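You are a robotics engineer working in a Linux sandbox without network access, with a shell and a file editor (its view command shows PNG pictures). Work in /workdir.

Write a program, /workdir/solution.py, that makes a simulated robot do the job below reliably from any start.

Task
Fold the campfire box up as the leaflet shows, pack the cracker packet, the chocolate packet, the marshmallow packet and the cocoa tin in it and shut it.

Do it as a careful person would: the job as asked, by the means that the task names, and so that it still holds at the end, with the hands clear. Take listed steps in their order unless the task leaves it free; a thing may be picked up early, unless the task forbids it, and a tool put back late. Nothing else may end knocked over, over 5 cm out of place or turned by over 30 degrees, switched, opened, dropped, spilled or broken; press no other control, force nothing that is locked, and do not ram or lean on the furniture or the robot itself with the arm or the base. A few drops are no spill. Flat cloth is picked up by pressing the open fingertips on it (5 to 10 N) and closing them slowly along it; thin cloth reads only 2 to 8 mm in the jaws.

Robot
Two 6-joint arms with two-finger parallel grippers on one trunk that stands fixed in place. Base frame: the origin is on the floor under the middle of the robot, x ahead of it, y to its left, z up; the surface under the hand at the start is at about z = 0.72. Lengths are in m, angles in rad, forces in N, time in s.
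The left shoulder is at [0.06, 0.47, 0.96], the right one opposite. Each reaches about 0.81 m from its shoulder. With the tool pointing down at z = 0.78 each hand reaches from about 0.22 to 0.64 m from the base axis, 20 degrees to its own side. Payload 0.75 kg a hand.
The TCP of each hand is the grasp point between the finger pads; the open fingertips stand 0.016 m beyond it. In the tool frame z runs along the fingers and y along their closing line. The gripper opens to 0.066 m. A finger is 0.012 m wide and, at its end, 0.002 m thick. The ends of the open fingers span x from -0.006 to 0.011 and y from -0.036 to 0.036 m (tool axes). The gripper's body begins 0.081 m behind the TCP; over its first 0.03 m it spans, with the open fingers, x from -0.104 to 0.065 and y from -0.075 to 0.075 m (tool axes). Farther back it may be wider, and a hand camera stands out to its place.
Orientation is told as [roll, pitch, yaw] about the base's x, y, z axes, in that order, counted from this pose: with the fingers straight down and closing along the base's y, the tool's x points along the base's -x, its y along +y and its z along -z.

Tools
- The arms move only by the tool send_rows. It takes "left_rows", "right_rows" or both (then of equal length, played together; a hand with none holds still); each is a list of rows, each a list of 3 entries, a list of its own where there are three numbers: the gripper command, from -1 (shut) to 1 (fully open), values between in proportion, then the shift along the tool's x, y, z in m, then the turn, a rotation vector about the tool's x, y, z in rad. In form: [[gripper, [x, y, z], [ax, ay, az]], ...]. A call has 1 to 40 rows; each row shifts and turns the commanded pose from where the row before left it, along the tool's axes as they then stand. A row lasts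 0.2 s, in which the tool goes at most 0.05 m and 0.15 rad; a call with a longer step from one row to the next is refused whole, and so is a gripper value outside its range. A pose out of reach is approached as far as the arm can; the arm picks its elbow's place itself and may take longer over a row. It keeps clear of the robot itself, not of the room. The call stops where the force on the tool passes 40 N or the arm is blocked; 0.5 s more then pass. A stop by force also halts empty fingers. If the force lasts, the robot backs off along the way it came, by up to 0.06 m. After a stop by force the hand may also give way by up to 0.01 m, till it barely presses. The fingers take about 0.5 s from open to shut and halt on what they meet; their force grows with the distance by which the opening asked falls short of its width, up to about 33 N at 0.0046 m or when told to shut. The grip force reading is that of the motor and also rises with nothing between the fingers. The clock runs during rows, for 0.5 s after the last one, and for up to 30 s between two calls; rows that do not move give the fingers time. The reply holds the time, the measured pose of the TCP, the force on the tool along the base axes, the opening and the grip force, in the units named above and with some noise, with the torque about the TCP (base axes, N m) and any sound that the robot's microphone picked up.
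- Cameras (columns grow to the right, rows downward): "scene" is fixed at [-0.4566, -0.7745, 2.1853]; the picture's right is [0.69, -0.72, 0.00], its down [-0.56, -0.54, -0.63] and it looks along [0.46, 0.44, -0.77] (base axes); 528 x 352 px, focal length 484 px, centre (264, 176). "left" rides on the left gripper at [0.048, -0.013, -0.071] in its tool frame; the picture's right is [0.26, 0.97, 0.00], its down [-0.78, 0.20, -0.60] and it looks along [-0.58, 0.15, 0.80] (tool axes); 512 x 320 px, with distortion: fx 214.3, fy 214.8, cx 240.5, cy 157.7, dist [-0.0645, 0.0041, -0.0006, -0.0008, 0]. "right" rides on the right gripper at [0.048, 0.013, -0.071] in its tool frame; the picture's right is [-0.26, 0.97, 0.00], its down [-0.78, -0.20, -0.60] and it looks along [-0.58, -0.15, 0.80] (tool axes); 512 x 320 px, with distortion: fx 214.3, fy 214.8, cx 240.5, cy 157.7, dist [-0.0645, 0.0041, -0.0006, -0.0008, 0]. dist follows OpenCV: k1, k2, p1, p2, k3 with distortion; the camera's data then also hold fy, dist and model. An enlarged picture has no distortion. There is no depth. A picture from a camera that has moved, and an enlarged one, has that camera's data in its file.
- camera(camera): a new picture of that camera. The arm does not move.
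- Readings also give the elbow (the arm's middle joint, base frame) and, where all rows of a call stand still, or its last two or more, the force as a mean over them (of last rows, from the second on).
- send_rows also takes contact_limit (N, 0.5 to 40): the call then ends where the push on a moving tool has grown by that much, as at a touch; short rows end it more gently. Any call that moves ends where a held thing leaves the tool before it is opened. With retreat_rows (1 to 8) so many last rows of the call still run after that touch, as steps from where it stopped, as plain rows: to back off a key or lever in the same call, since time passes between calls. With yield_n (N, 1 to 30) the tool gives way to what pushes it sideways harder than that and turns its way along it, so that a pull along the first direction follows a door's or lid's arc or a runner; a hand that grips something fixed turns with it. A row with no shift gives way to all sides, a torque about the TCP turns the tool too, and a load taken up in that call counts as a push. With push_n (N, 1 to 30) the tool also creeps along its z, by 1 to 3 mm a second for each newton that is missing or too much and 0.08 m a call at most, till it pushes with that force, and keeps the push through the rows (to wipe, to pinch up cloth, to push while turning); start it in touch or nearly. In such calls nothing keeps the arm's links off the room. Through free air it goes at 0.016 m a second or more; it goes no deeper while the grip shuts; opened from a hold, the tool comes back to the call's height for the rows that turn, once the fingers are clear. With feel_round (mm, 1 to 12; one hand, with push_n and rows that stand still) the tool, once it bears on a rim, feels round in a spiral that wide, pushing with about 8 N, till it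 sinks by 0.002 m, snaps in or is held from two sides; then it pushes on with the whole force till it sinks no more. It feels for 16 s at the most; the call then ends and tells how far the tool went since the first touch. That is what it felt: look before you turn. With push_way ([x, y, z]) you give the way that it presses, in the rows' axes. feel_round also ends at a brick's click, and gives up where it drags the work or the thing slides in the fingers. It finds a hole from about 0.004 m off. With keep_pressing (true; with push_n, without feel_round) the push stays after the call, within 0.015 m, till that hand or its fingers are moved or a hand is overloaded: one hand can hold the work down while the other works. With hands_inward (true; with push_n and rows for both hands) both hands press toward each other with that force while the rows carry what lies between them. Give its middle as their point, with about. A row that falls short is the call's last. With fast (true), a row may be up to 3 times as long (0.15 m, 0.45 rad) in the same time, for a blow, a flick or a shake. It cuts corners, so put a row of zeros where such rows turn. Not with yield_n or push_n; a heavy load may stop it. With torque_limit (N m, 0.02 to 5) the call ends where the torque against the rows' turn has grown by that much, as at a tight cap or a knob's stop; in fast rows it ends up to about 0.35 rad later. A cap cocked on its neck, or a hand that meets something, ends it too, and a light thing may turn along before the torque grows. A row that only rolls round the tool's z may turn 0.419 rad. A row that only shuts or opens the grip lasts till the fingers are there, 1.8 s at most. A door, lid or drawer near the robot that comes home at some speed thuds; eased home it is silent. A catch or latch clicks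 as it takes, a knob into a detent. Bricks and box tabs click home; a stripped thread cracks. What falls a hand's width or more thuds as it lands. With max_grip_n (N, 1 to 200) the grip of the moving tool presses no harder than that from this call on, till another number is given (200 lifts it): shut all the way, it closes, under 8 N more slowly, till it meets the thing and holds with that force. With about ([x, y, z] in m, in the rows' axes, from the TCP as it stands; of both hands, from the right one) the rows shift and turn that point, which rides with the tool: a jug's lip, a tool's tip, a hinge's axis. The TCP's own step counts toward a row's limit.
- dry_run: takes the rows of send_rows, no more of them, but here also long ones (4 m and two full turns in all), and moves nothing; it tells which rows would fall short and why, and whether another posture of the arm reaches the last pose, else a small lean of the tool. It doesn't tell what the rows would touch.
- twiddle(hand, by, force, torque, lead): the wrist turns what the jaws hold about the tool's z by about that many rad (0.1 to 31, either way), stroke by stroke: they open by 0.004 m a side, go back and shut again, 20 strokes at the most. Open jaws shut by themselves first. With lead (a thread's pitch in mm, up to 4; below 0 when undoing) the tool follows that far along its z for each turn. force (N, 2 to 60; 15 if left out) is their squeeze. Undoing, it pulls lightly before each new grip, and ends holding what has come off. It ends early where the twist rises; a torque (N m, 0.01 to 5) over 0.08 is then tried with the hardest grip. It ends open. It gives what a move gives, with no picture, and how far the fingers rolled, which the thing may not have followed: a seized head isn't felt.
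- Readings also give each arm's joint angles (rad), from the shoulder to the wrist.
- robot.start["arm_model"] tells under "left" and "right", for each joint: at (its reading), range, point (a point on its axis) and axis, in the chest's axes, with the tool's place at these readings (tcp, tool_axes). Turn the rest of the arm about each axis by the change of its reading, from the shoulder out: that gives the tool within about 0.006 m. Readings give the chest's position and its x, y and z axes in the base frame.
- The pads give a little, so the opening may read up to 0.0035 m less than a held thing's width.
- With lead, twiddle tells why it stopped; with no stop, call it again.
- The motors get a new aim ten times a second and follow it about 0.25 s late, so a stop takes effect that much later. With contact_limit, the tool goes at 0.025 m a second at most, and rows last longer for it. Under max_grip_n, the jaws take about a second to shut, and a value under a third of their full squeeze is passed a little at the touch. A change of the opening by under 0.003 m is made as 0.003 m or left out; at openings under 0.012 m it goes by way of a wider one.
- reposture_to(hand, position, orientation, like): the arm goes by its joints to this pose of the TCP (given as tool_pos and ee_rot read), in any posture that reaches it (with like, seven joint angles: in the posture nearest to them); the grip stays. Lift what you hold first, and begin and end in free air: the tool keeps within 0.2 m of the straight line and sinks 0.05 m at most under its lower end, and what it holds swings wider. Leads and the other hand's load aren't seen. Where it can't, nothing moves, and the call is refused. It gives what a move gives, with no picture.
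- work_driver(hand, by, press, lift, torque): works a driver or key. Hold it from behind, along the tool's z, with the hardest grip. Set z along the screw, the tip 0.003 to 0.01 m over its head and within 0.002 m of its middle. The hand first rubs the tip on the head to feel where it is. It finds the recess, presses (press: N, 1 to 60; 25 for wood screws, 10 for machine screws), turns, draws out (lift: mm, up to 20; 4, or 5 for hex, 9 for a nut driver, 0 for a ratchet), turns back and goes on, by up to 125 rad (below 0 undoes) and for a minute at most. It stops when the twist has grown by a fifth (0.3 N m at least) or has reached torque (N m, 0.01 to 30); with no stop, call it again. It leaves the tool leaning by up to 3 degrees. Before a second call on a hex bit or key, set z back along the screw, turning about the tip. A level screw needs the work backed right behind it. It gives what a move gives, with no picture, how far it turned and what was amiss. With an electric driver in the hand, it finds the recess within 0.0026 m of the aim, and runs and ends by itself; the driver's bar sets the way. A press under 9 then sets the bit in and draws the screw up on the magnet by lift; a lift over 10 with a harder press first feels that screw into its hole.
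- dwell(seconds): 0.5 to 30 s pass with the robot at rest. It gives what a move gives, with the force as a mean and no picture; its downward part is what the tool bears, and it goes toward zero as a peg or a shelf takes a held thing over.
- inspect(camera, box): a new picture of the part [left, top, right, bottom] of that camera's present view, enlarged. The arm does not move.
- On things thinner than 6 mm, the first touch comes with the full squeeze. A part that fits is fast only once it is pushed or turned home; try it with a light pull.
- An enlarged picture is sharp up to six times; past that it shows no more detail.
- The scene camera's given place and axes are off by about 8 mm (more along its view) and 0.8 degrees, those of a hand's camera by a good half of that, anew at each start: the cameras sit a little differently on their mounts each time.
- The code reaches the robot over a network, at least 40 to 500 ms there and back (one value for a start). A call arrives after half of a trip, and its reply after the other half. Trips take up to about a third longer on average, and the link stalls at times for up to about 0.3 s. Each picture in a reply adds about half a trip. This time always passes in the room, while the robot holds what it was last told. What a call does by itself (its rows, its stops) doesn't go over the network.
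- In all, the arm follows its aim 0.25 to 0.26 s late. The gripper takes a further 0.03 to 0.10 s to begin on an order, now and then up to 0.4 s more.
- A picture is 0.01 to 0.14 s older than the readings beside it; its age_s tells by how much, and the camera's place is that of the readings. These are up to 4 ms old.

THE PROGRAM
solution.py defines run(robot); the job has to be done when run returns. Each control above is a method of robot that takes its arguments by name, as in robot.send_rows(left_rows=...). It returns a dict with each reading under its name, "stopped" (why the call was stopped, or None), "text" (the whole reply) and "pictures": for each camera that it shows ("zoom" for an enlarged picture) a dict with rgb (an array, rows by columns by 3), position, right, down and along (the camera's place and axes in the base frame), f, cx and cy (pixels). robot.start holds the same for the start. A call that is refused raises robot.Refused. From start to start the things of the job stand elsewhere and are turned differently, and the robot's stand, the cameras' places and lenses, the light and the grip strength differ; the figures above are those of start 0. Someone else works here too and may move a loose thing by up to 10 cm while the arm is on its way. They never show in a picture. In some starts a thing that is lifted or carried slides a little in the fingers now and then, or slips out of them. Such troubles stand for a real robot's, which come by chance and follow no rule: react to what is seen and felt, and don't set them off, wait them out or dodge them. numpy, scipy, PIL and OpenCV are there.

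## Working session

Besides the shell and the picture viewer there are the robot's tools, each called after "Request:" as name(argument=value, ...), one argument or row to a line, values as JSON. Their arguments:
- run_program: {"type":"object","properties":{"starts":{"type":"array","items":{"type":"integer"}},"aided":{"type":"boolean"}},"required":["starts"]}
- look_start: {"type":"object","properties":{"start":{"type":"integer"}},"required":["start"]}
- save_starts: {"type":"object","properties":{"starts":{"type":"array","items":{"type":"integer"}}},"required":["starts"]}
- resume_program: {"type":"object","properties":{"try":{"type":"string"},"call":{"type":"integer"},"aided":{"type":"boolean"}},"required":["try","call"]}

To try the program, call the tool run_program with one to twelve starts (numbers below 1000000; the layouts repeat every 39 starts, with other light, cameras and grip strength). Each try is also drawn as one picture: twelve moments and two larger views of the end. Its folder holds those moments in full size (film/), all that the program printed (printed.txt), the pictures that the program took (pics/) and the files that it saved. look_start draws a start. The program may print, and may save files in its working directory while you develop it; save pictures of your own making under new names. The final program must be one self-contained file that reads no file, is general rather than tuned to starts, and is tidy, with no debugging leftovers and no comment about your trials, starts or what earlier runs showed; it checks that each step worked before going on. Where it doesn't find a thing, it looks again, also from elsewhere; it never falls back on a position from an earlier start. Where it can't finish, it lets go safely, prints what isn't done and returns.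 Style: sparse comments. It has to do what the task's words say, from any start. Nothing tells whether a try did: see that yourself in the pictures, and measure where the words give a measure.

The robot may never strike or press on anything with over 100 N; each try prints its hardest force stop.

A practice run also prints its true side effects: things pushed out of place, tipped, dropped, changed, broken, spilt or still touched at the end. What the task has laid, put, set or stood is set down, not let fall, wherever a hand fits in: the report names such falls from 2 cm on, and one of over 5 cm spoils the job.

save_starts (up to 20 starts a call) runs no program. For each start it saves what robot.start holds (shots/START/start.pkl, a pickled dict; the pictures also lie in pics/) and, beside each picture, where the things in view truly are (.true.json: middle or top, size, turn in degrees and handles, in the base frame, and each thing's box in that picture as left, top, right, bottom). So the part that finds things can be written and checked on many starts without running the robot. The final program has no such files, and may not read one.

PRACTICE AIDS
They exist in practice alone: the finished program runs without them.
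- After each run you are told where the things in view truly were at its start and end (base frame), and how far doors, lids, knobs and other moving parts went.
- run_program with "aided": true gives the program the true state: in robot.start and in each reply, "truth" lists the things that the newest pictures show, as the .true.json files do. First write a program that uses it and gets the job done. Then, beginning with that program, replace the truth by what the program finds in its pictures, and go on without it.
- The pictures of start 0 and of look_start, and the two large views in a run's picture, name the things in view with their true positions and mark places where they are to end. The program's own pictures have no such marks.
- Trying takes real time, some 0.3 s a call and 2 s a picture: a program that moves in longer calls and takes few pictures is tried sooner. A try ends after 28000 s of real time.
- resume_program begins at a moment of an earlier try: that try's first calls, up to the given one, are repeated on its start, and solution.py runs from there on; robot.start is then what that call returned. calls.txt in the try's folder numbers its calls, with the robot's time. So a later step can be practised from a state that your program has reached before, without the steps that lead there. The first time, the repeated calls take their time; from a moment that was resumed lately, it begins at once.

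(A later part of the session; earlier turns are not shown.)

```bash
cd /workdir && wc -l src/*.py dev/*.py
```

```text
   111 src/a_geo.py
    92 src/b_shapes.py
   105 src/c_view.py
    64 src/d_fit.py
   121 src/e_world.py
   107 src/f_arm.py
   143 src/g_rig.py
   145 src/h_lever.py
   292 src/j_job.py
    82 dev/H.py
     3 dev/S.py
    57 dev/exp30.py
    25 dev/fitkp.py
    25 dev/lay.py
   113 dev/lib0.py
    98 dev/lib1.py
   155 dev/lib2.py
    69 dev/lib3.py
    28 dev/lib4.py
    91 dev/lib5.py
    61 dev/lib6.py
    21 dev/mont.py
     5 dev/off.py
    28 dev/pics.py
    17 dev/plot.py
     4 dev/sub.py
    14 dev/vis.py
  2076 total
```

```bash
cd /workdir && cat src/a_geo.py src/b_shapes.py src/c_view.py
```

```text
from contextlib import suppress
from functools import lru_cache

import cv2
import numpy as np
from scipy.optimize import least_squares
from scipy.spatial.transform import Rotation

HANDS = ('left', 'right')
TABLE = 0.72
UP = np.array([0, 0, 1.0])
DOWN_AXES = np.diag([-1.0, 1, -1])
TIP, TIP_X = 0.016, 0.0039
rad = np.radians


class Failed(Exception):
    pass


def rv(v):
    return cv2.Rodrigues(np.asarray(v, float))[0]


def rotvec(R):
    return Rotation.from_matrix(R).as_rotvec()


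def ry(a):
    c, s = np.cos(a), np.sin(a)
    return np.array([[c, 0, s], [0, 1, 0], [-s, 0, c]])


def rz(a):
    c, s = np.cos(a), np.sin(a)
    return np.array([[c, -s, 0], [s, c, 0], [0, 0, 1]])


def cs(degrees):
    return np.cos(rad(degrees)), np.sin(rad(degrees))


def unit(v):
    v = np.asarray(v, float)
    return v / (np.linalg.norm(v, axis=-1, keepdims=True) + 1e-12)


def wrap(a):
    return (a + np.pi) % (2 * np.pi) - np.pi


def frame(z, x):
    z = unit(z)
    x = unit(np.asarray(x, float) - z * (z @ x))
    return np.stack([x, np.cross(z, x), z], 1)


UPPER, CRANK, FORE, HAND = 0.3, 0.0596, 0.3, 0.1997 + TIP
LOW = np.array([-3.05, -1.81, 0.035, -3.05, -1.83, -3.05])
HIGH = np.array([3.05, 1.22, 3.1, 3.05, 2.19, 3.05])
STIFFNESS = np.array([65, 210, 300, 45, 60, 30.0])
FLEX = np.array([0, 0.002, 0.003, 0.035, 0.03, 0])


class Kin:
    """Poses are those of the point between the fingertips."""

    def __init__(self, shoulder):
        self.S = np.array(shoulder, float)

    def chain(self, q):
        A0 = rz(q[0])
        A1 = A0 @ ry(q[1])
        A2 = A1 @ ry(q[2])
        A3 = A2 @ rz(q[3])
        R = A3 @ ry(q[4]) @ rz(q[5])
        elbow = self.S + A1 @ [CRANK, 0, UPPER]
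        wrist = elbow + A2[:, 2] * FORE
        return (wrist + R[:, 2] * HAND, R, np.array([self.S, self.S, elbow, wrist, wrist, wrist]),
                np.array([UP, A0[:, 1], A0[:, 1], A2[:, 2], A3[:, 1], R[:, 2]]))

    def fk(self, q):
        return self.chain(q)[:2]

    def levers(self, q):
        """The tip's motion per joint, and each joint's lever to the hand's weight."""
        p, R, points, axes = self.chain(q)
        return np.cross(axes, p - points), -np.cross(axes, p - 0.136 * R[:, 2] - points)[:, 2]

    def true(self, q, error):
        """The middle of the fingertips' ends, given the arm's six joint offsets and the shift of its shoulder."""
        p, R = self.fk(q + error[:6] + FLEX * self.levers(q)[1])
        return p + error[6:9] + TIP_X * R[:, 0], R

    def solve(self, p, R, error, near=None):
        q = self.ik(p - error[6:9] - TIP_X * R[:, 0], R, near)
        return q - error[:6] - FLEX * self.levers(q)[1]

    def ik(self, p, R, near=None):
        w = p - R[:, 2] * HAND - self.S
        u, k = np.hypot(UPPER, CRANK), np.arctan2(CRANK, UPPER)
        e = np.arccos(np.clip((w @ w - u * u - FORE ** 2) / (2 * u * FORE), -1, 1))
        q0, q2 = np.arctan2(w[1], w[0]), e + k
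        q1 = np.arctan2(np.hypot(w[0], w[1]), w[2]) - np.arctan2(FORE * np.sin(e), u + FORE * np.cos(e)) - k
        M = (rz(q0) @ ry(q1 + q2)).T @ R
        q = np.array([q0, q1, q2, np.arctan2(M[1, 2], M[0, 2]), np.arccos(np.clip(M[2, 2], -1, 1)),
                      np.arctan2(M[2, 1], -M[2, 0])])
        if near is None:
            return q
        flipped = np.r_[q[:3], q[3] + np.pi, -q[4], q[5] + np.pi]
        return min((near + wrap(c - near) for c in (q, flipped)), key=lambda c: np.abs(c - near).sum())
CARD = 0.003


class Solid:
    """A convex prism, given by its outline in mm, with points along its edges."""

    def __init__(self, outline, height, step=0.006):
        v = np.array(outline, float) / 1000
        if np.sum(v[:, 0] * np.roll(v[:, 1], -1) - v[:, 1] * np.roll(v[:, 0], -1)) < 0:
            v = v[::-1]
        e = np.roll(v, -1, 0) - v
        self.outline, self.height = v, height
        out = np.c_[unit(e)[:, ::-1] * [1, -1], np.zeros(len(v))]
        self.normals = np.vstack([out, UP, -UP])
        self.offsets = np.r_[(out[:, :2] * v).sum(1), height, 0]
        rows = []
        for i in range(len(v)):
            a, b = np.r_[v[i], 0], np.r_[v[i] + e[i], 0]
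            edges = [(a + UP * height, b + UP * height, out[i], UP), (a, b, out[i], -UP)]
            if height > 2 * CARD:
                edges.append((a, a + UP * height, out[i], out[i - 1]))
            for p, q, m, n in edges:
                count = max(1, round(np.linalg.norm(q - p) / step))
                rows += [(p + (q - p) * (k + 0.5) / count, unit(q - p), m, n) for k in range(count)]
        self.points, self.tangents, self.face1, self.face2 = np.array(rows).transpose(1, 0, 2)

    def rim(self, eye):
        sight = eye - self.points
        return (sight * self.face1).sum(1) * (sight * self.face2).sum(1) < 0

    def hit(self, eye, rays):
        rate = rays @ self.normals.T
        t = (self.offsets - self.normals @ eye) / np.where(rate == 0, 1e-12, rate)
        return np.where(rate < 0, t, 0).max(1).clip(0) < np.where(rate >= 0, t, np.inf).min(1)


def both(half):
    return half + [(-x, y) for x, y in half[::-1]]


def make_panels():
    """name: (solid, parent, point on the crease, way from the crease to the free edge), flat, lid toward +y."""
    table = {
        'base': (both([(91.5, -86.7), (91.5, 86.6)]), None, (0, 0), (0, 0)),
        'front': (both([(93.5, -136.6), (93.5, -86.7)]), 'base', (0, -86.7), (0, -1)),
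        'top': (both([(89.5, -143.4), (89.5, -136.6)]), 'front', (0, -136.6), (0, -1)),
        'inner': (both([(86.5, -191), (89.5, -143.4)]), 'top', (0, -143.4), (0, -1)),
        'back': (both([(91.7, 86.6), (91.7, 136.6)]), 'base', (0, 86.6), (0, 1)),
        'lid': (both([(87, 136.6), (87, 299.5)]), 'back', (0, 136.6), (0, 1)),
        'flap': (both([(82.5, 299.5), (70.5, 341.5)]), 'lid', (0, 299.5), (0, 1)),
    }
    wing = [(87, 143.5), (93, 146), (103, 151.5), (112, 161), (120, 174), (129, 189), (129, 277), (87, 293)]
    for s in (-1, 1):
        for name, outline, parent, crease, way in (
                ('side', [(91.5, -83.3), (141.7, -83.3), (141.7, 83.3), (91.5, 83.3)], 'base', (91.5, 0), (s, 0)),
                ('front ear', [(95, -83.3), (140.3, -83.3), (140.3, -122.5), (130, -142.5), (95, -142.5)],
                 ('side', s), (0, -83.3), (0, -1)),
                ('back ear', [(95, 83.3), (140.3, 83.3), (140.3, 121.5), (130, 141), (95, 141)],
                 ('side', s), (0, 83.3), (0, 1)),
                ('wing', wing, 'lid', (87, 0), (s, 0)),
                ('tab', [(34, -191), (67, -191), (67, -194), (34, -194)], 'inner', (0, 0), (0, 0))):
            table[name, s] = ([(s * x, y) for x, y in outline], parent, (s * crease[0], crease[1]), way)
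    return {name: (Solid(outline, CARD), parent, np.r_[np.array(crease) / 1000, CARD / 2], np.r_[way, 0.0])
            for name, (outline, parent, crease, way) in table.items()}


PANELS = make_panels()
CREASES = [name for name, panel in PANELS.items() if panel[3].any()]


def pose_panels(place, angles):
    poses = {None: (np.r_[place[:2], TABLE], rz(place[2]))}
    angle = dict(zip(CREASES, angles))
    for name, (_, parent, crease, way) in PANELS.items():
        p, R = poses[parent]
        if angle.get(name):
            Q = R @ rv(np.array([way[1], -way[0], 0]) * angle[name])
            p, R = p + (R - Q) @ crease, Q
        poses[name] = p, R
    return [(PANELS[name][0], *poses[name]) for name in PANELS]


class Item:
    def __init__(self, length, width, height, round_=False):
        self.length, self.width, self.height, self.round = length / 1000, width / 1000, height / 1000, round_
        outline = ([np.multiply(cs(a), width / 2) for a in range(0, 360, 18)] if round_
                   else both([(length / 2, -width / 2), (length / 2, width / 2)]))
        self.solid = Solid(outline, self.height, 0.004)


ITEMS = {'cracker packet': Item(105, 54, 28), 'chocolate packet': Item(90, 40, 18),
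         'marshmallow packet': Item(58, 52, 28), 'cocoa tin': Item(45, 45, 28, True)}
def sample(image, uv):
    flat = uv.reshape(-1, uv.shape[-2], 2).astype('f4')
    out = cv2.remap(image, flat[..., 0], flat[..., 1], cv2.INTER_LINEAR)
    return out.reshape(uv.shape[:-1] + image.shape[2:])


class View:
    """A picture without distortion; hand and q tell where a hand's camera was."""

    def __init__(self, picture, hand=None, q=None):
        self.hand, self.q = hand, q
        self.eye = np.array(picture['position'], float)
        self.axes = frame(picture['along'], picture['right'])
        self.f, self.centre = picture['f'], np.array([picture['cx'], picture['cy']], float)
        rgb = np.asarray(picture['rgb'], 'f4')
        if picture.get('dist') is not None:
            matrix = lambda fy: np.array([[self.f, 0, self.centre[0]], [0, fy, self.centre[1]], [0, 0, 1]])
            given = matrix(picture.get('fy', self.f))
            self.centre = self.centre + (30, 20)
            maps = cv2.initUndistortRectifyMap(given, np.array(picture['dist'], float), None, matrix(self.f),
                                               (rgb.shape[1] + 60, rgb.shape[0] + 40), cv2.CV_32FC1)
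            rgb = cv2.remap(rgb, *maps, cv2.INTER_CUBIC)
        self.rgb = cv2.GaussianBlur(rgb, (0, 0), 0.7).clip(0, 255)

    def mask_fingers(self, mount, boxes):
        mask = np.zeros(self.rgb.shape[:2], 'u1')
        for box in boxes:
            corners = np.stack(np.meshgrid(*box.T), -1).reshape(-1, 3)
            corners[:, 2] = corners[:, 2].clip(-0.07)
            cv2.fillConvexPoly(mask, cv2.convexHull(np.int32(self.project(corners, mount).clip(-2000, 2000))), 1)
        self.rgb[mask > 0] = 0

    def pixels(self, local):
        return local[..., :2] / np.maximum(local[..., 2:], 1e-3) * self.f + self.centre

    def project(self, points, camera):
        return self.pixels((points - camera[0]) @ camera[1])

    def rays(self, uv, camera):
        return np.concatenate([(uv - self.centre) / self.f, np.ones(uv.shape[:-1] + (1,))], -1) @ camera[1].T

    def inside(self, uv, border=3):
        return ((uv > border) & (uv < np.array(self.rgb.shape[1::-1]) - border)).all(-1)


def covered(solids, eye, rays):
    return np.any([solid.hit((eye - p) @ R, rays @ R) for solid, p, R in solids], 0)


def silhouette(view, camera, solids):
    """Which edge points of the solids stand against the background, and their outward normals in the picture."""
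    rim = np.concatenate([solid.rim((camera[0] - p) @ R) for solid, p, R in solids])
    points = edge_points(solids)
    tangents = np.vstack([solid.tangents @ R.T for solid, _, R in solids])
    outward = np.vstack([(solid.face1 + solid.face2) @ R.T for solid, _, R in solids])
    uv = view.project(points, camera)
    along = view.project(points + tangents * 1e-3, camera) - uv
    index = np.flatnonzero(rim & view.inside(uv) & (np.linalg.norm(along, axis=1) > 0.05)
                           & ((points - camera[0]) @ camera[1][:, 2] > 0.03))
    uv, normal = uv[index], unit(along[index])[:, ::-1] * [1, -1]
    normal *= np.sign(((view.project(points[index] + outward[index] * 1e-4, camera) - uv) * normal).sum(1))[:, None]
    free = ~np.any([covered(solids, camera[0], view.rays(uv + normal * d, camera)) for d in (1, 5)], 0)
    return index[free], normal[free]


def edge_points(solids):
    return np.vstack([solid.points @ R.T + p for solid, p, R in solids])


def finger_outline(opening):
    """Points on the fingertips' silhouettes in tool axes, the edges' directions and points within the fingers."""
    rows = []
    for s in (-1, 1):
        half = opening * 500 - 0.4
        for a, b, count in (((8.9, 0, 0), (-1.1, 0, 0), 5), ((-1.1, 0, 0), (-10.9, 3.4, -20), 8),
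                            ((8.9, 2.1, 0), (13.3, 10, -20), 8)):
            a, b, within = (np.add(v, (0, half, 0)) * (1, s, 1) / 1000 for v in (a, b, (1, 2, -8)))
            rows += [(a + (b - a) * t, unit(b - a), within) for t in np.linspace(0.2, 0.8 if count == 5 else 1, count)]
    return np.array(rows).transpose(1, 0, 2)


def find_mount(view, tip, axes, opening):
    """The camera's true place in tool axes, from where the open fingertips show, and the misfit in pixels."""
    points, tangents, within = finger_outline(opening)
    given, turn = (view.eye - tip) @ axes, axes.T @ view.axes
    bright = view.rgb.max(2)
    pixels = lambda p, m: view.project(p, (given + m[:3], turn @ rv([0, 0, m[3]])))
    m, prior = np.zeros(4), np.array([0.005, 0.005, 0.005, 0.006])
    for reach in (4, 3, 2, 2):
        uv = pixels(points, m)
        normal = unit(pixels(points + tangents * 1e-3, m) - uv)[:, ::-1] * [1, -1]
        normal *= np.sign(((uv - pixels(within, m)) * normal).sum(1))[:, None]
        if reach == 4:
            shifts = np.mgrid[-30:31, -30:31].reshape(2, -1).T[:, None]
            level = np.log(bright + 25)
            for part in np.split(np.arange(len(uv)), 2):
                at, n = uv[part] + shifts, 3 * normal[part]
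                uv[part] += shifts[(sample(level, at + n) - sample(level, at - n)).clip(-1, 0.5).mean(1).argmax()]
        steps = np.arange(-reach, reach + 0.1, 0.25)
        profile = sample(bright, uv[:, None] + steps[:, None] * normal[:, None])
        rise = profile[:, 4:] - profile[:, :-4]
        seen, clear = uv + normal * steps[rise.argmax(1) + 2][:, None], rise.max(1) > 6
        misfit = lambda m: ((pixels(points, m) - seen) * normal).sum(1)[clear]
        m = least_squares(lambda m: np.r_[misfit(m) / 0.4, m / prior], m, loss='soft_l1', x_scale=prior).x
    return given + m[:3], turn @ rv([0, 0, m[3]]), np.sqrt((np.sum(misfit(m) ** 2) + (~clear).sum()) / len(clear))
```

```bash
cd /workdir && cat src/d_fit.py src/e_world.py src/f_arm.py
```

```text
def card_edges(view, camera, solids, uv, normal, steps):
    """Along each normal: how clearly card gives way to the blue table, and whether it is one of the two."""
    r, g, b = np.moveaxis(sample(view.rgb, uv[:, None] + steps[:, None] * normal[:, None]) + 2, -1, 0)
    hue = np.stack([np.log(r / g), np.log(b / g)], -1)
    tan = (r > 45) & (np.abs(hue - (0.24, -0.38)) < (0.16, 0.24)).all(-1)
    own = np.median(hue[tan], 0) if tan.sum() > 50 else np.array([0.24, -0.38])
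    card = (r > 24) & (np.abs(hue - own) < np.add((0.1, 0.16), 1.5 / r[..., None])).all(-1)
    table = b > 1.08 * r + 2
    blue = b - r * np.exp(own[1] - own[0])
    shift = lambda a, k: np.roll(a, -k, 1)
    rise = (shift(blue, 2) - shift(blue, -2)) / (shift(b, 5) + 30)
    return rise * shift(card, -6) * shift(table, 5), (card | table) & (np.maximum(r, b) > 50)


def fit(view, scene, mean, cov, edges=card_edges, noise=0.0005):
    """Moves the state, within its covariance, till the silhouette of scene(state) lies on the picture's edges.

    Returns the state, its covariance, the number of points matched and their share of those in sight."""
    value, axes = np.linalg.eigh(cov)
    root = (axes * np.sqrt(value.clip(0)))[:, value > 1e-10]
    rng = np.random.default_rng(0)
    w, spread = np.zeros(root.shape[1]), np.eye(root.shape[1])
    for stage in range(4):
        camera, solids = scene(mean + root @ w)
        index, normal = silhouette(view, camera, solids)
        if len(index) < 8:
            return mean, cov, 0, 0.0
        points = edge_points(solids)[index]
        uv = view.project(points, camera)
        J = []
        for column in root.T:
            c, s = scene(mean + root @ w + column * 1e-3)
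            J.append(((view.project(edge_points(s)[index], c) - uv) * normal).sum(1) * 1e3)
        J = np.array(J).T
        sigma = np.hypot(0.5, noise * view.f / ((points - camera[0]) @ camera[1][:, 2]))
        reach = np.clip(3 * np.sqrt(((J @ spread) * J).sum(1)) + 3 * sigma + 2, 4, 60)
        steps = np.arange(-int(reach.max()) - 4, int(reach.max()) + 4.1, 0.5)
        rise, known = edges(view, camera, solids, uv, normal, steps)
        before, after = np.roll(rise, 1, 1), np.roll(rise, -1, 1)
        strength = rise * (rise > before) * (rise >= after) * (np.abs(steps) < reach[:, None])
        at = steps + 0.25 * ((after - before) / (2 * rise - before - after + 1e-9)).clip(-1, 1)
        best = np.argsort(-strength, 1)[:, :3]
        peaks = np.where(np.take_along_axis(strength, best, 1) > 0.08, np.take_along_axis(at, best, 1), 1e3)
        peaks += (J @ w)[:, None]
        weight = min(1, 25 / len(index))
        if stage < 2:
            for _ in range(7):
                draws = w + rng.standard_normal((500, len(w))) @ np.linalg.cholesky(spread + 1e-9 * np.eye(len(w))).T
                width = np.sqrt(((J @ spread) * J).sum(1) / 2 + 4 * sigma ** 2)
                off = np.abs((draws @ J.T)[..., None] - peaks).min(2) / width
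                cost = 6 * weight * (off ** 2 / (1 + off ** 2)).sum(1) + 0.15 * (draws ** 2).sum(1)
                elite = draws[np.argsort(cost)[:50]]
                w, spread = elite.mean(0), 0.25 * spread + 0.75 * np.cov(elite.T)
        for scale in (6, 4, 3, 2, 2):
            target = peaks[np.arange(len(peaks)), np.abs(peaks - (J @ w)[:, None]).argmin(1)]
            off = (target - J @ w) / sigma
            trust = weight / sigma ** 2 / (1 + (off / scale) ** 2) ** 2
            posterior = np.linalg.inv(np.eye(len(w)) + J.T * trust @ J)
            w = posterior @ J.T @ (trust * target)
        spread = 0.15 * np.eye(len(w)) + posterior if stage == 0 else posterior
    matched = int((np.abs(off) < 2.5).sum())
    sight = (known[:, np.abs(steps) <= 4].mean(1) > 0.6) | (np.abs(off) < 2.5)
    view.trace = uv, normal, index, off, sigma, sight
    return mean + root @ w, root @ posterior @ root.T, matched, matched / max(1, sight.sum())
class World:
    """A Kalman filter over the errors of arms and cameras, the places of things and the creases' angles."""

    def __init__(self):
        arm = [0.025, 0.007, 0.008, 0.045, 0.045, 0.04, 0.005, 0.003, 0.003, 0.006, 0.006, 0.003]
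        sigmas = {'left': arm, 'right': arm, 'scene': [0.01] * 3 + [0.012] * 3, 'jitter': [0] * 6, 'box': [0] * 3}
        sigmas.update({name: [0] for name in CREASES})
        sigmas.update({name: [0] * 3 for name in ITEMS})
        ends = np.cumsum([len(s) for s in sigmas.values()])
        self.at = {name: np.arange(end - len(s), end) for (name, s), end in zip(sigmas.items(), ends)}
        self.x, self.P = np.zeros(ends[-1]), np.diag(np.concatenate(list(sigmas.values())) ** 2)
        self.kin, self.mount = {}, {}

    def __getitem__(self, name):
        return self.x[self.at[name]]

    def guess(self, name, value, sigma):
        i = self.at[name]
        self.x[i], self.P[i], self.P[:, i] = value, 0, 0
        self.blur(name, sigma)

    def blur(self, name, sigma):
        self.P[self.at[name], self.at[name]] += np.square(sigma)

    def sigma(self, name):
        return np.sqrt(self.P[self.at[name], self.at[name]])

    def angle(self, crease):
        return float(np.degrees(self[crease][0]))

    def expect(self, crease, degrees, sigma=5):
        self.guess(crease, rad(degrees), rad(sigma))

    def point(self, x, y, z=0):
        return np.r_[self['box'][:2], TABLE] + self.way(x, y, z) / 1000

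    def way(self, x, y, z=0):
        return rz(self['box'][2]) @ [x, y, z]

    def camera(self, view, x=None):
        x = self.x if x is None else x
        error, jitter = x[self.at[view.hand or 'scene']], x[self.at['jitter']]
        if view.hand is None:
            return view.eye + error[:3], rv(error[3:]) @ view.axes
        p, R = self.kin[view.hand].true(view.q, error)
        Q = R @ rv(error[9:] + jitter[3:])
        offset, turn = self.mount[view.hand]
        return p - TIP_X * R[:, 0] + jitter[:3] + Q @ offset, Q @ turn

    def solids(self, thing, x=None):
        x = self.x if x is None else x
        place = x[self.at[thing]]
        if thing == 'box':
            return pose_panels(place, [x[self.at[name][0]] for name in CREASES])
        return [(ITEMS[thing].solid, np.r_[place[:2], TABLE], rz(place[2]))]

    def match(self, view, thing):
        """The state that this view suggests, its covariance, the points matched and their share."""
        self.guess('jitter', 0, [0.0004] * 3 + [0.002] * 3 if view.hand else 0)
        names = [view.hand or 'scene', 'jitter', thing] + (CREASES if thing == 'box' else [])
        i = np.concatenate([self.at[name] for name in names])
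        i = i[self.P[i, i] > 1e-12]

        def scene(part):
            x = self.x.copy()
            x[i] = part
            return self.camera(view, x), self.solids(thing, x)

        before = self.P[np.ix_(i, i)]
        mean, cov, count, share = fit(view, scene, self.x[i], before, card_edges if thing == 'box' else item_edges)
        gain = np.linalg.solve(before + 1e-14 * np.eye(len(i)), self.P[i]).T
        return self.x + gain @ (mean - self.x[i]), self.P - gain @ (before - cov) @ gain.T, count, share

    def choose(self, view, thing, suppositions, least=0.75):
        """Keeps the supposition that the view bears out best, if it bears out any."""
        kept, tries = (self.x, self.P), []
        for suppose in suppositions:
            self.x, self.P = kept[0].copy(), kept[1].copy()
            suppose()
            tries.append(self.match(view, thing))
        x, P, count, share = max(tries, key=lambda t: t[2] * t[3] ** 2)
        good = count >= 20 and share > least
        self.x, self.P = (x, (P + P.T) / 2) if good else kept
        return good

    def see(self, view, thing='box'):
        return self.choose(view, thing, [lambda: None])

    def measure(self, view, crease, angles):
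        return self.choose(view, 'box', [lambda a=a: self.expect(crease, a, 6) for a in angles])

    def plan_view(self, view, height=0.0):
        """The picture laid onto a level plane over the table, cell by cell of GRID."""
        camera = self.camera(view)
        cells = np.dstack([GRID, np.full(GRID.shape[:2], TABLE + height)])
        return sample(view.rgb, view.project(cells, camera))

    def find_box(self, view):
        """Searches the whole table for the box, folded as it is known to be."""
        r, g, b = np.moveaxis(self.plan_view(view) + 2, -1, 0)
        tan = (r > 40) & (np.abs(np.log(r / g) - 0.24) < 0.16) & (np.abs(np.log(b / g) + 0.38) < 0.24)
        evidence = np.pad(tan.astype('f4') - ((b > 1.1 * r) & (b > 50)), 100)
        sight = np.array([0.4, 0, TABLE]) - self.camera(view)[0]
        angles, found = [self[name][0] for name in CREASES], []
        for yaw in rad(np.arange(0, 360, 3)):
            shape = np.zeros((201, 201), 'u1')
            for solid, p, R in pose_panels(np.array([0, 0, yaw]), angles):
                corners = solid.outline @ R[:, :2].T + p
                corners = corners[:, :2] - (corners[:, 2:] - TABLE) * sight[:2] / sight[2]
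                cv2.fillConvexPoly(shape, np.int32((corners / CELL + 100.5)[:, ::-1]), 1)
            ring = cv2.dilate(shape, np.ones((9, 9), 'u1')) - shape
            score = cv2.matchTemplate(evidence, shape.astype('f4') - ring * (ring > 0) * np.float32(1.5), cv2.TM_CCORR)
            found.append((score.max(), np.r_[GRID[np.unravel_index(score.argmax(), score.shape)], yaw]))
        best = max(found, key=lambda f: f[0])[1]
        turned = max((f for f in found if np.cos(f[1][2] - best[2]) < 0), key=lambda f: f[0])[1]
        return self.choose(view, 'box', [lambda p=p, k=k: self.guess('box', p, np.multiply([0.03, 0.03, 0.08], k))
                                         for p, k in ((best, 0.4), (best, 1), (turned, 0.4))])


CELL = 0.004
GRID = np.mgrid[0.1:0.85:CELL, -0.8:0.8:CELL].transpose(1, 2, 0)
@lru_cache(None)
def hand_shape(opening_mm):
    """The hand as boxes [low, high] in tool axes from the fingertips, and as points."""
    boxes = [[-20, -76, -118, 20, 76, -88], [38, -14, -112, 66, 14, -82], [-116, -26, -158, -38, 26, -108],
             [-42, -40, -216, 42, 40, -118]]
    half = opening_mm / 2
    for near, far, x0, x1, thick in ((0, 8, -4, 10, 5), (8, 20, -11, 13, 10), (20, 45, -20, 20, 20), (45, 88, -28, 28, 26)):
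        boxes += [[x0, half, -far, x1, half + thick, -near], [x0, -half - thick, -far, x1, -half, -near]]
    boxes = np.array(boxes, float).reshape(-1, 2, 3) / 1000 - (TIP_X, 0, 0)
    grids = [np.meshgrid(*[np.linspace(a, b, int((b - a) / 0.025) + 2) for a, b in zip(*box)]) for box in boxes]
    return boxes, np.vstack([np.stack(grid, -1).reshape(-1, 3) for grid in grids])


def hand_points(p, R, grip):
    return hand_shape(round(33 * (grip + 1) / 4) * 4)[1] @ R.T + p


def clearance(pose, points):
    p, R, grip = pose[:3]
    boxes, local = hand_shape(round(33 * (grip + 1) / 4) * 4)[0], ((points - p) @ R)[:, None]
    return np.linalg.norm(np.maximum(boxes[:, 0] - local, local - boxes[:, 1]).clip(0), axis=2).min(initial=1)


def gap(one, other):
    return min(clearance(one, hand_points(*other[:3])), clearance(other, hand_points(*one[:3])))


def jaws(mm):
    return float(np.clip(mm / 33 - 1, -1, 1))


FREE = np.zeros(3)


class Arm:
    """Turns paths of (tip, axes, grip, push) into rows, leading the soft joints by their sag, friction and load."""

    def __init__(self, name, start, world):
        self.name, self.world = name, world
        self.side = 1 if name == 'left' else -1
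        self.sign = np.array([-1, 1, 1, -1, 1, -1.0]) if name == 'left' else np.ones(6)
        self.kin = world.kin[name] = Kin(np.add(start['chest position'], [0.06, 0.47 * self.side, 0]))
        self.way, self.grip = np.zeros(6), 1.0
        self.read(start)
        self.sync(self.q + self.lead(self.q, FREE))

    def read(self, reply):
        value = lambda key: np.array(reply[f'{self.name}_{key}'], float)
        R = Rotation.from_euler('xyz', value('ee_rot')).as_matrix() @ DOWN_AXES
        self.q = self.kin.ik(value('tool_pos') + TIP * R[:, 2], R, value('joint angles')[[0, 1, 3, 4, 5, 6]] * self.sign)
        self.force, self.torque, self.opening = value('ft_force'), value('torque'), 1000 * float(value('opening'))

    def lead(self, q, push):
        motion, weight = self.kin.levers(q)
        friction = np.abs(weight - motion @ push / 20) * [0, 27, 23, 0, 0, 0] + [2.5, 1, 2, 3, 3, 3]
        return (weight * [0, -38, -37, -30, -65, 0] + self.way * friction) / 1000 + motion @ push / STIFFNESS

    def sync(self, command):
        self.command, self.aim, self.push = command, self.q.copy(), FREE
        self.bias = command - self.q - self.lead(self.q, FREE)

    def pose(self, q=None):
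        return self.kin.true(self.q if q is None else q, self.world[self.name])

    def solve(self, p, R, near=None):
        return self.kin.solve(p, R, self.world[self.name], near)

    def room(self, poses):
        """The least room, in rad, to the joint limits, the straight wrist and the robot's own platform."""
        least, q = 1, None
        for p, R, grip, *_ in poses:
            q, points = self.solve(p, R, q), hand_points(p, R, grip)
            platform = np.maximum(points[:, 0] - 0.183, points[:, 2] - 0.85).min()
            least = min(least, (q - LOW).min(), (HIGH - q).min(), HIGH[1] - 0.04 - q[1], q[4] - 0.25, 10 * platform)
        return least

    def path(self, waypoints, step, turn):
        last, out = (*self.pose(self.aim), self.grip, self.push), []
        for point in waypoints:
            new = [old if value is None else value for old, value in zip(last, (*point, None, None, None))]
            shift, spin, more = new[0] - last[0], rotvec(last[1].T @ new[1]), new[3] - last[3]
            count = int(max(np.linalg.norm(v) / most for v, most in ((shift, step), (spin, turn), (more, 4)))) + 1
            out += [(last[0] + shift * t, last[1] @ rv(spin * t), new[2], last[3] + more * t)
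                    for t in np.arange(1, count + 1) / count]
            last = new
        return out

    def rows(self, path):
        rows = []
        for p, R, grip, push in path:
            q = self.solve(p, R, self.aim)
            loading = self.kin.levers(q)[0] @ (push - self.push) / STIFFNESS
            self.way = np.clip(self.way + (q - self.aim + 0.3 * loading) / 0.002, -1, 1)
            self.aim, self.push, self.grip, self.bias = q, push, grip, 0.7 * self.bias
            goal = q + self.lead(q, push) + self.bias
            shift, spin = self.step(goal)
            over = max(np.linalg.norm(shift) / 0.047, np.linalg.norm(spin) / 0.14)
            if over > 1:
                goal = self.command + (goal - self.command) / over
                shift, spin = self.step(goal)
            self.command = goal
            rows.append([float(grip), shift.tolist(), spin.tolist()])
        return rows

    def step(self, goal):
        (p0, R0), (p1, R1) = self.kin.fk(self.command), self.kin.fk(goal)
        return R0.T @ (p1 - p0 - TIP * (R1[:, 2] - R0[:, 2])), rotvec(R0.T @ R1)
```

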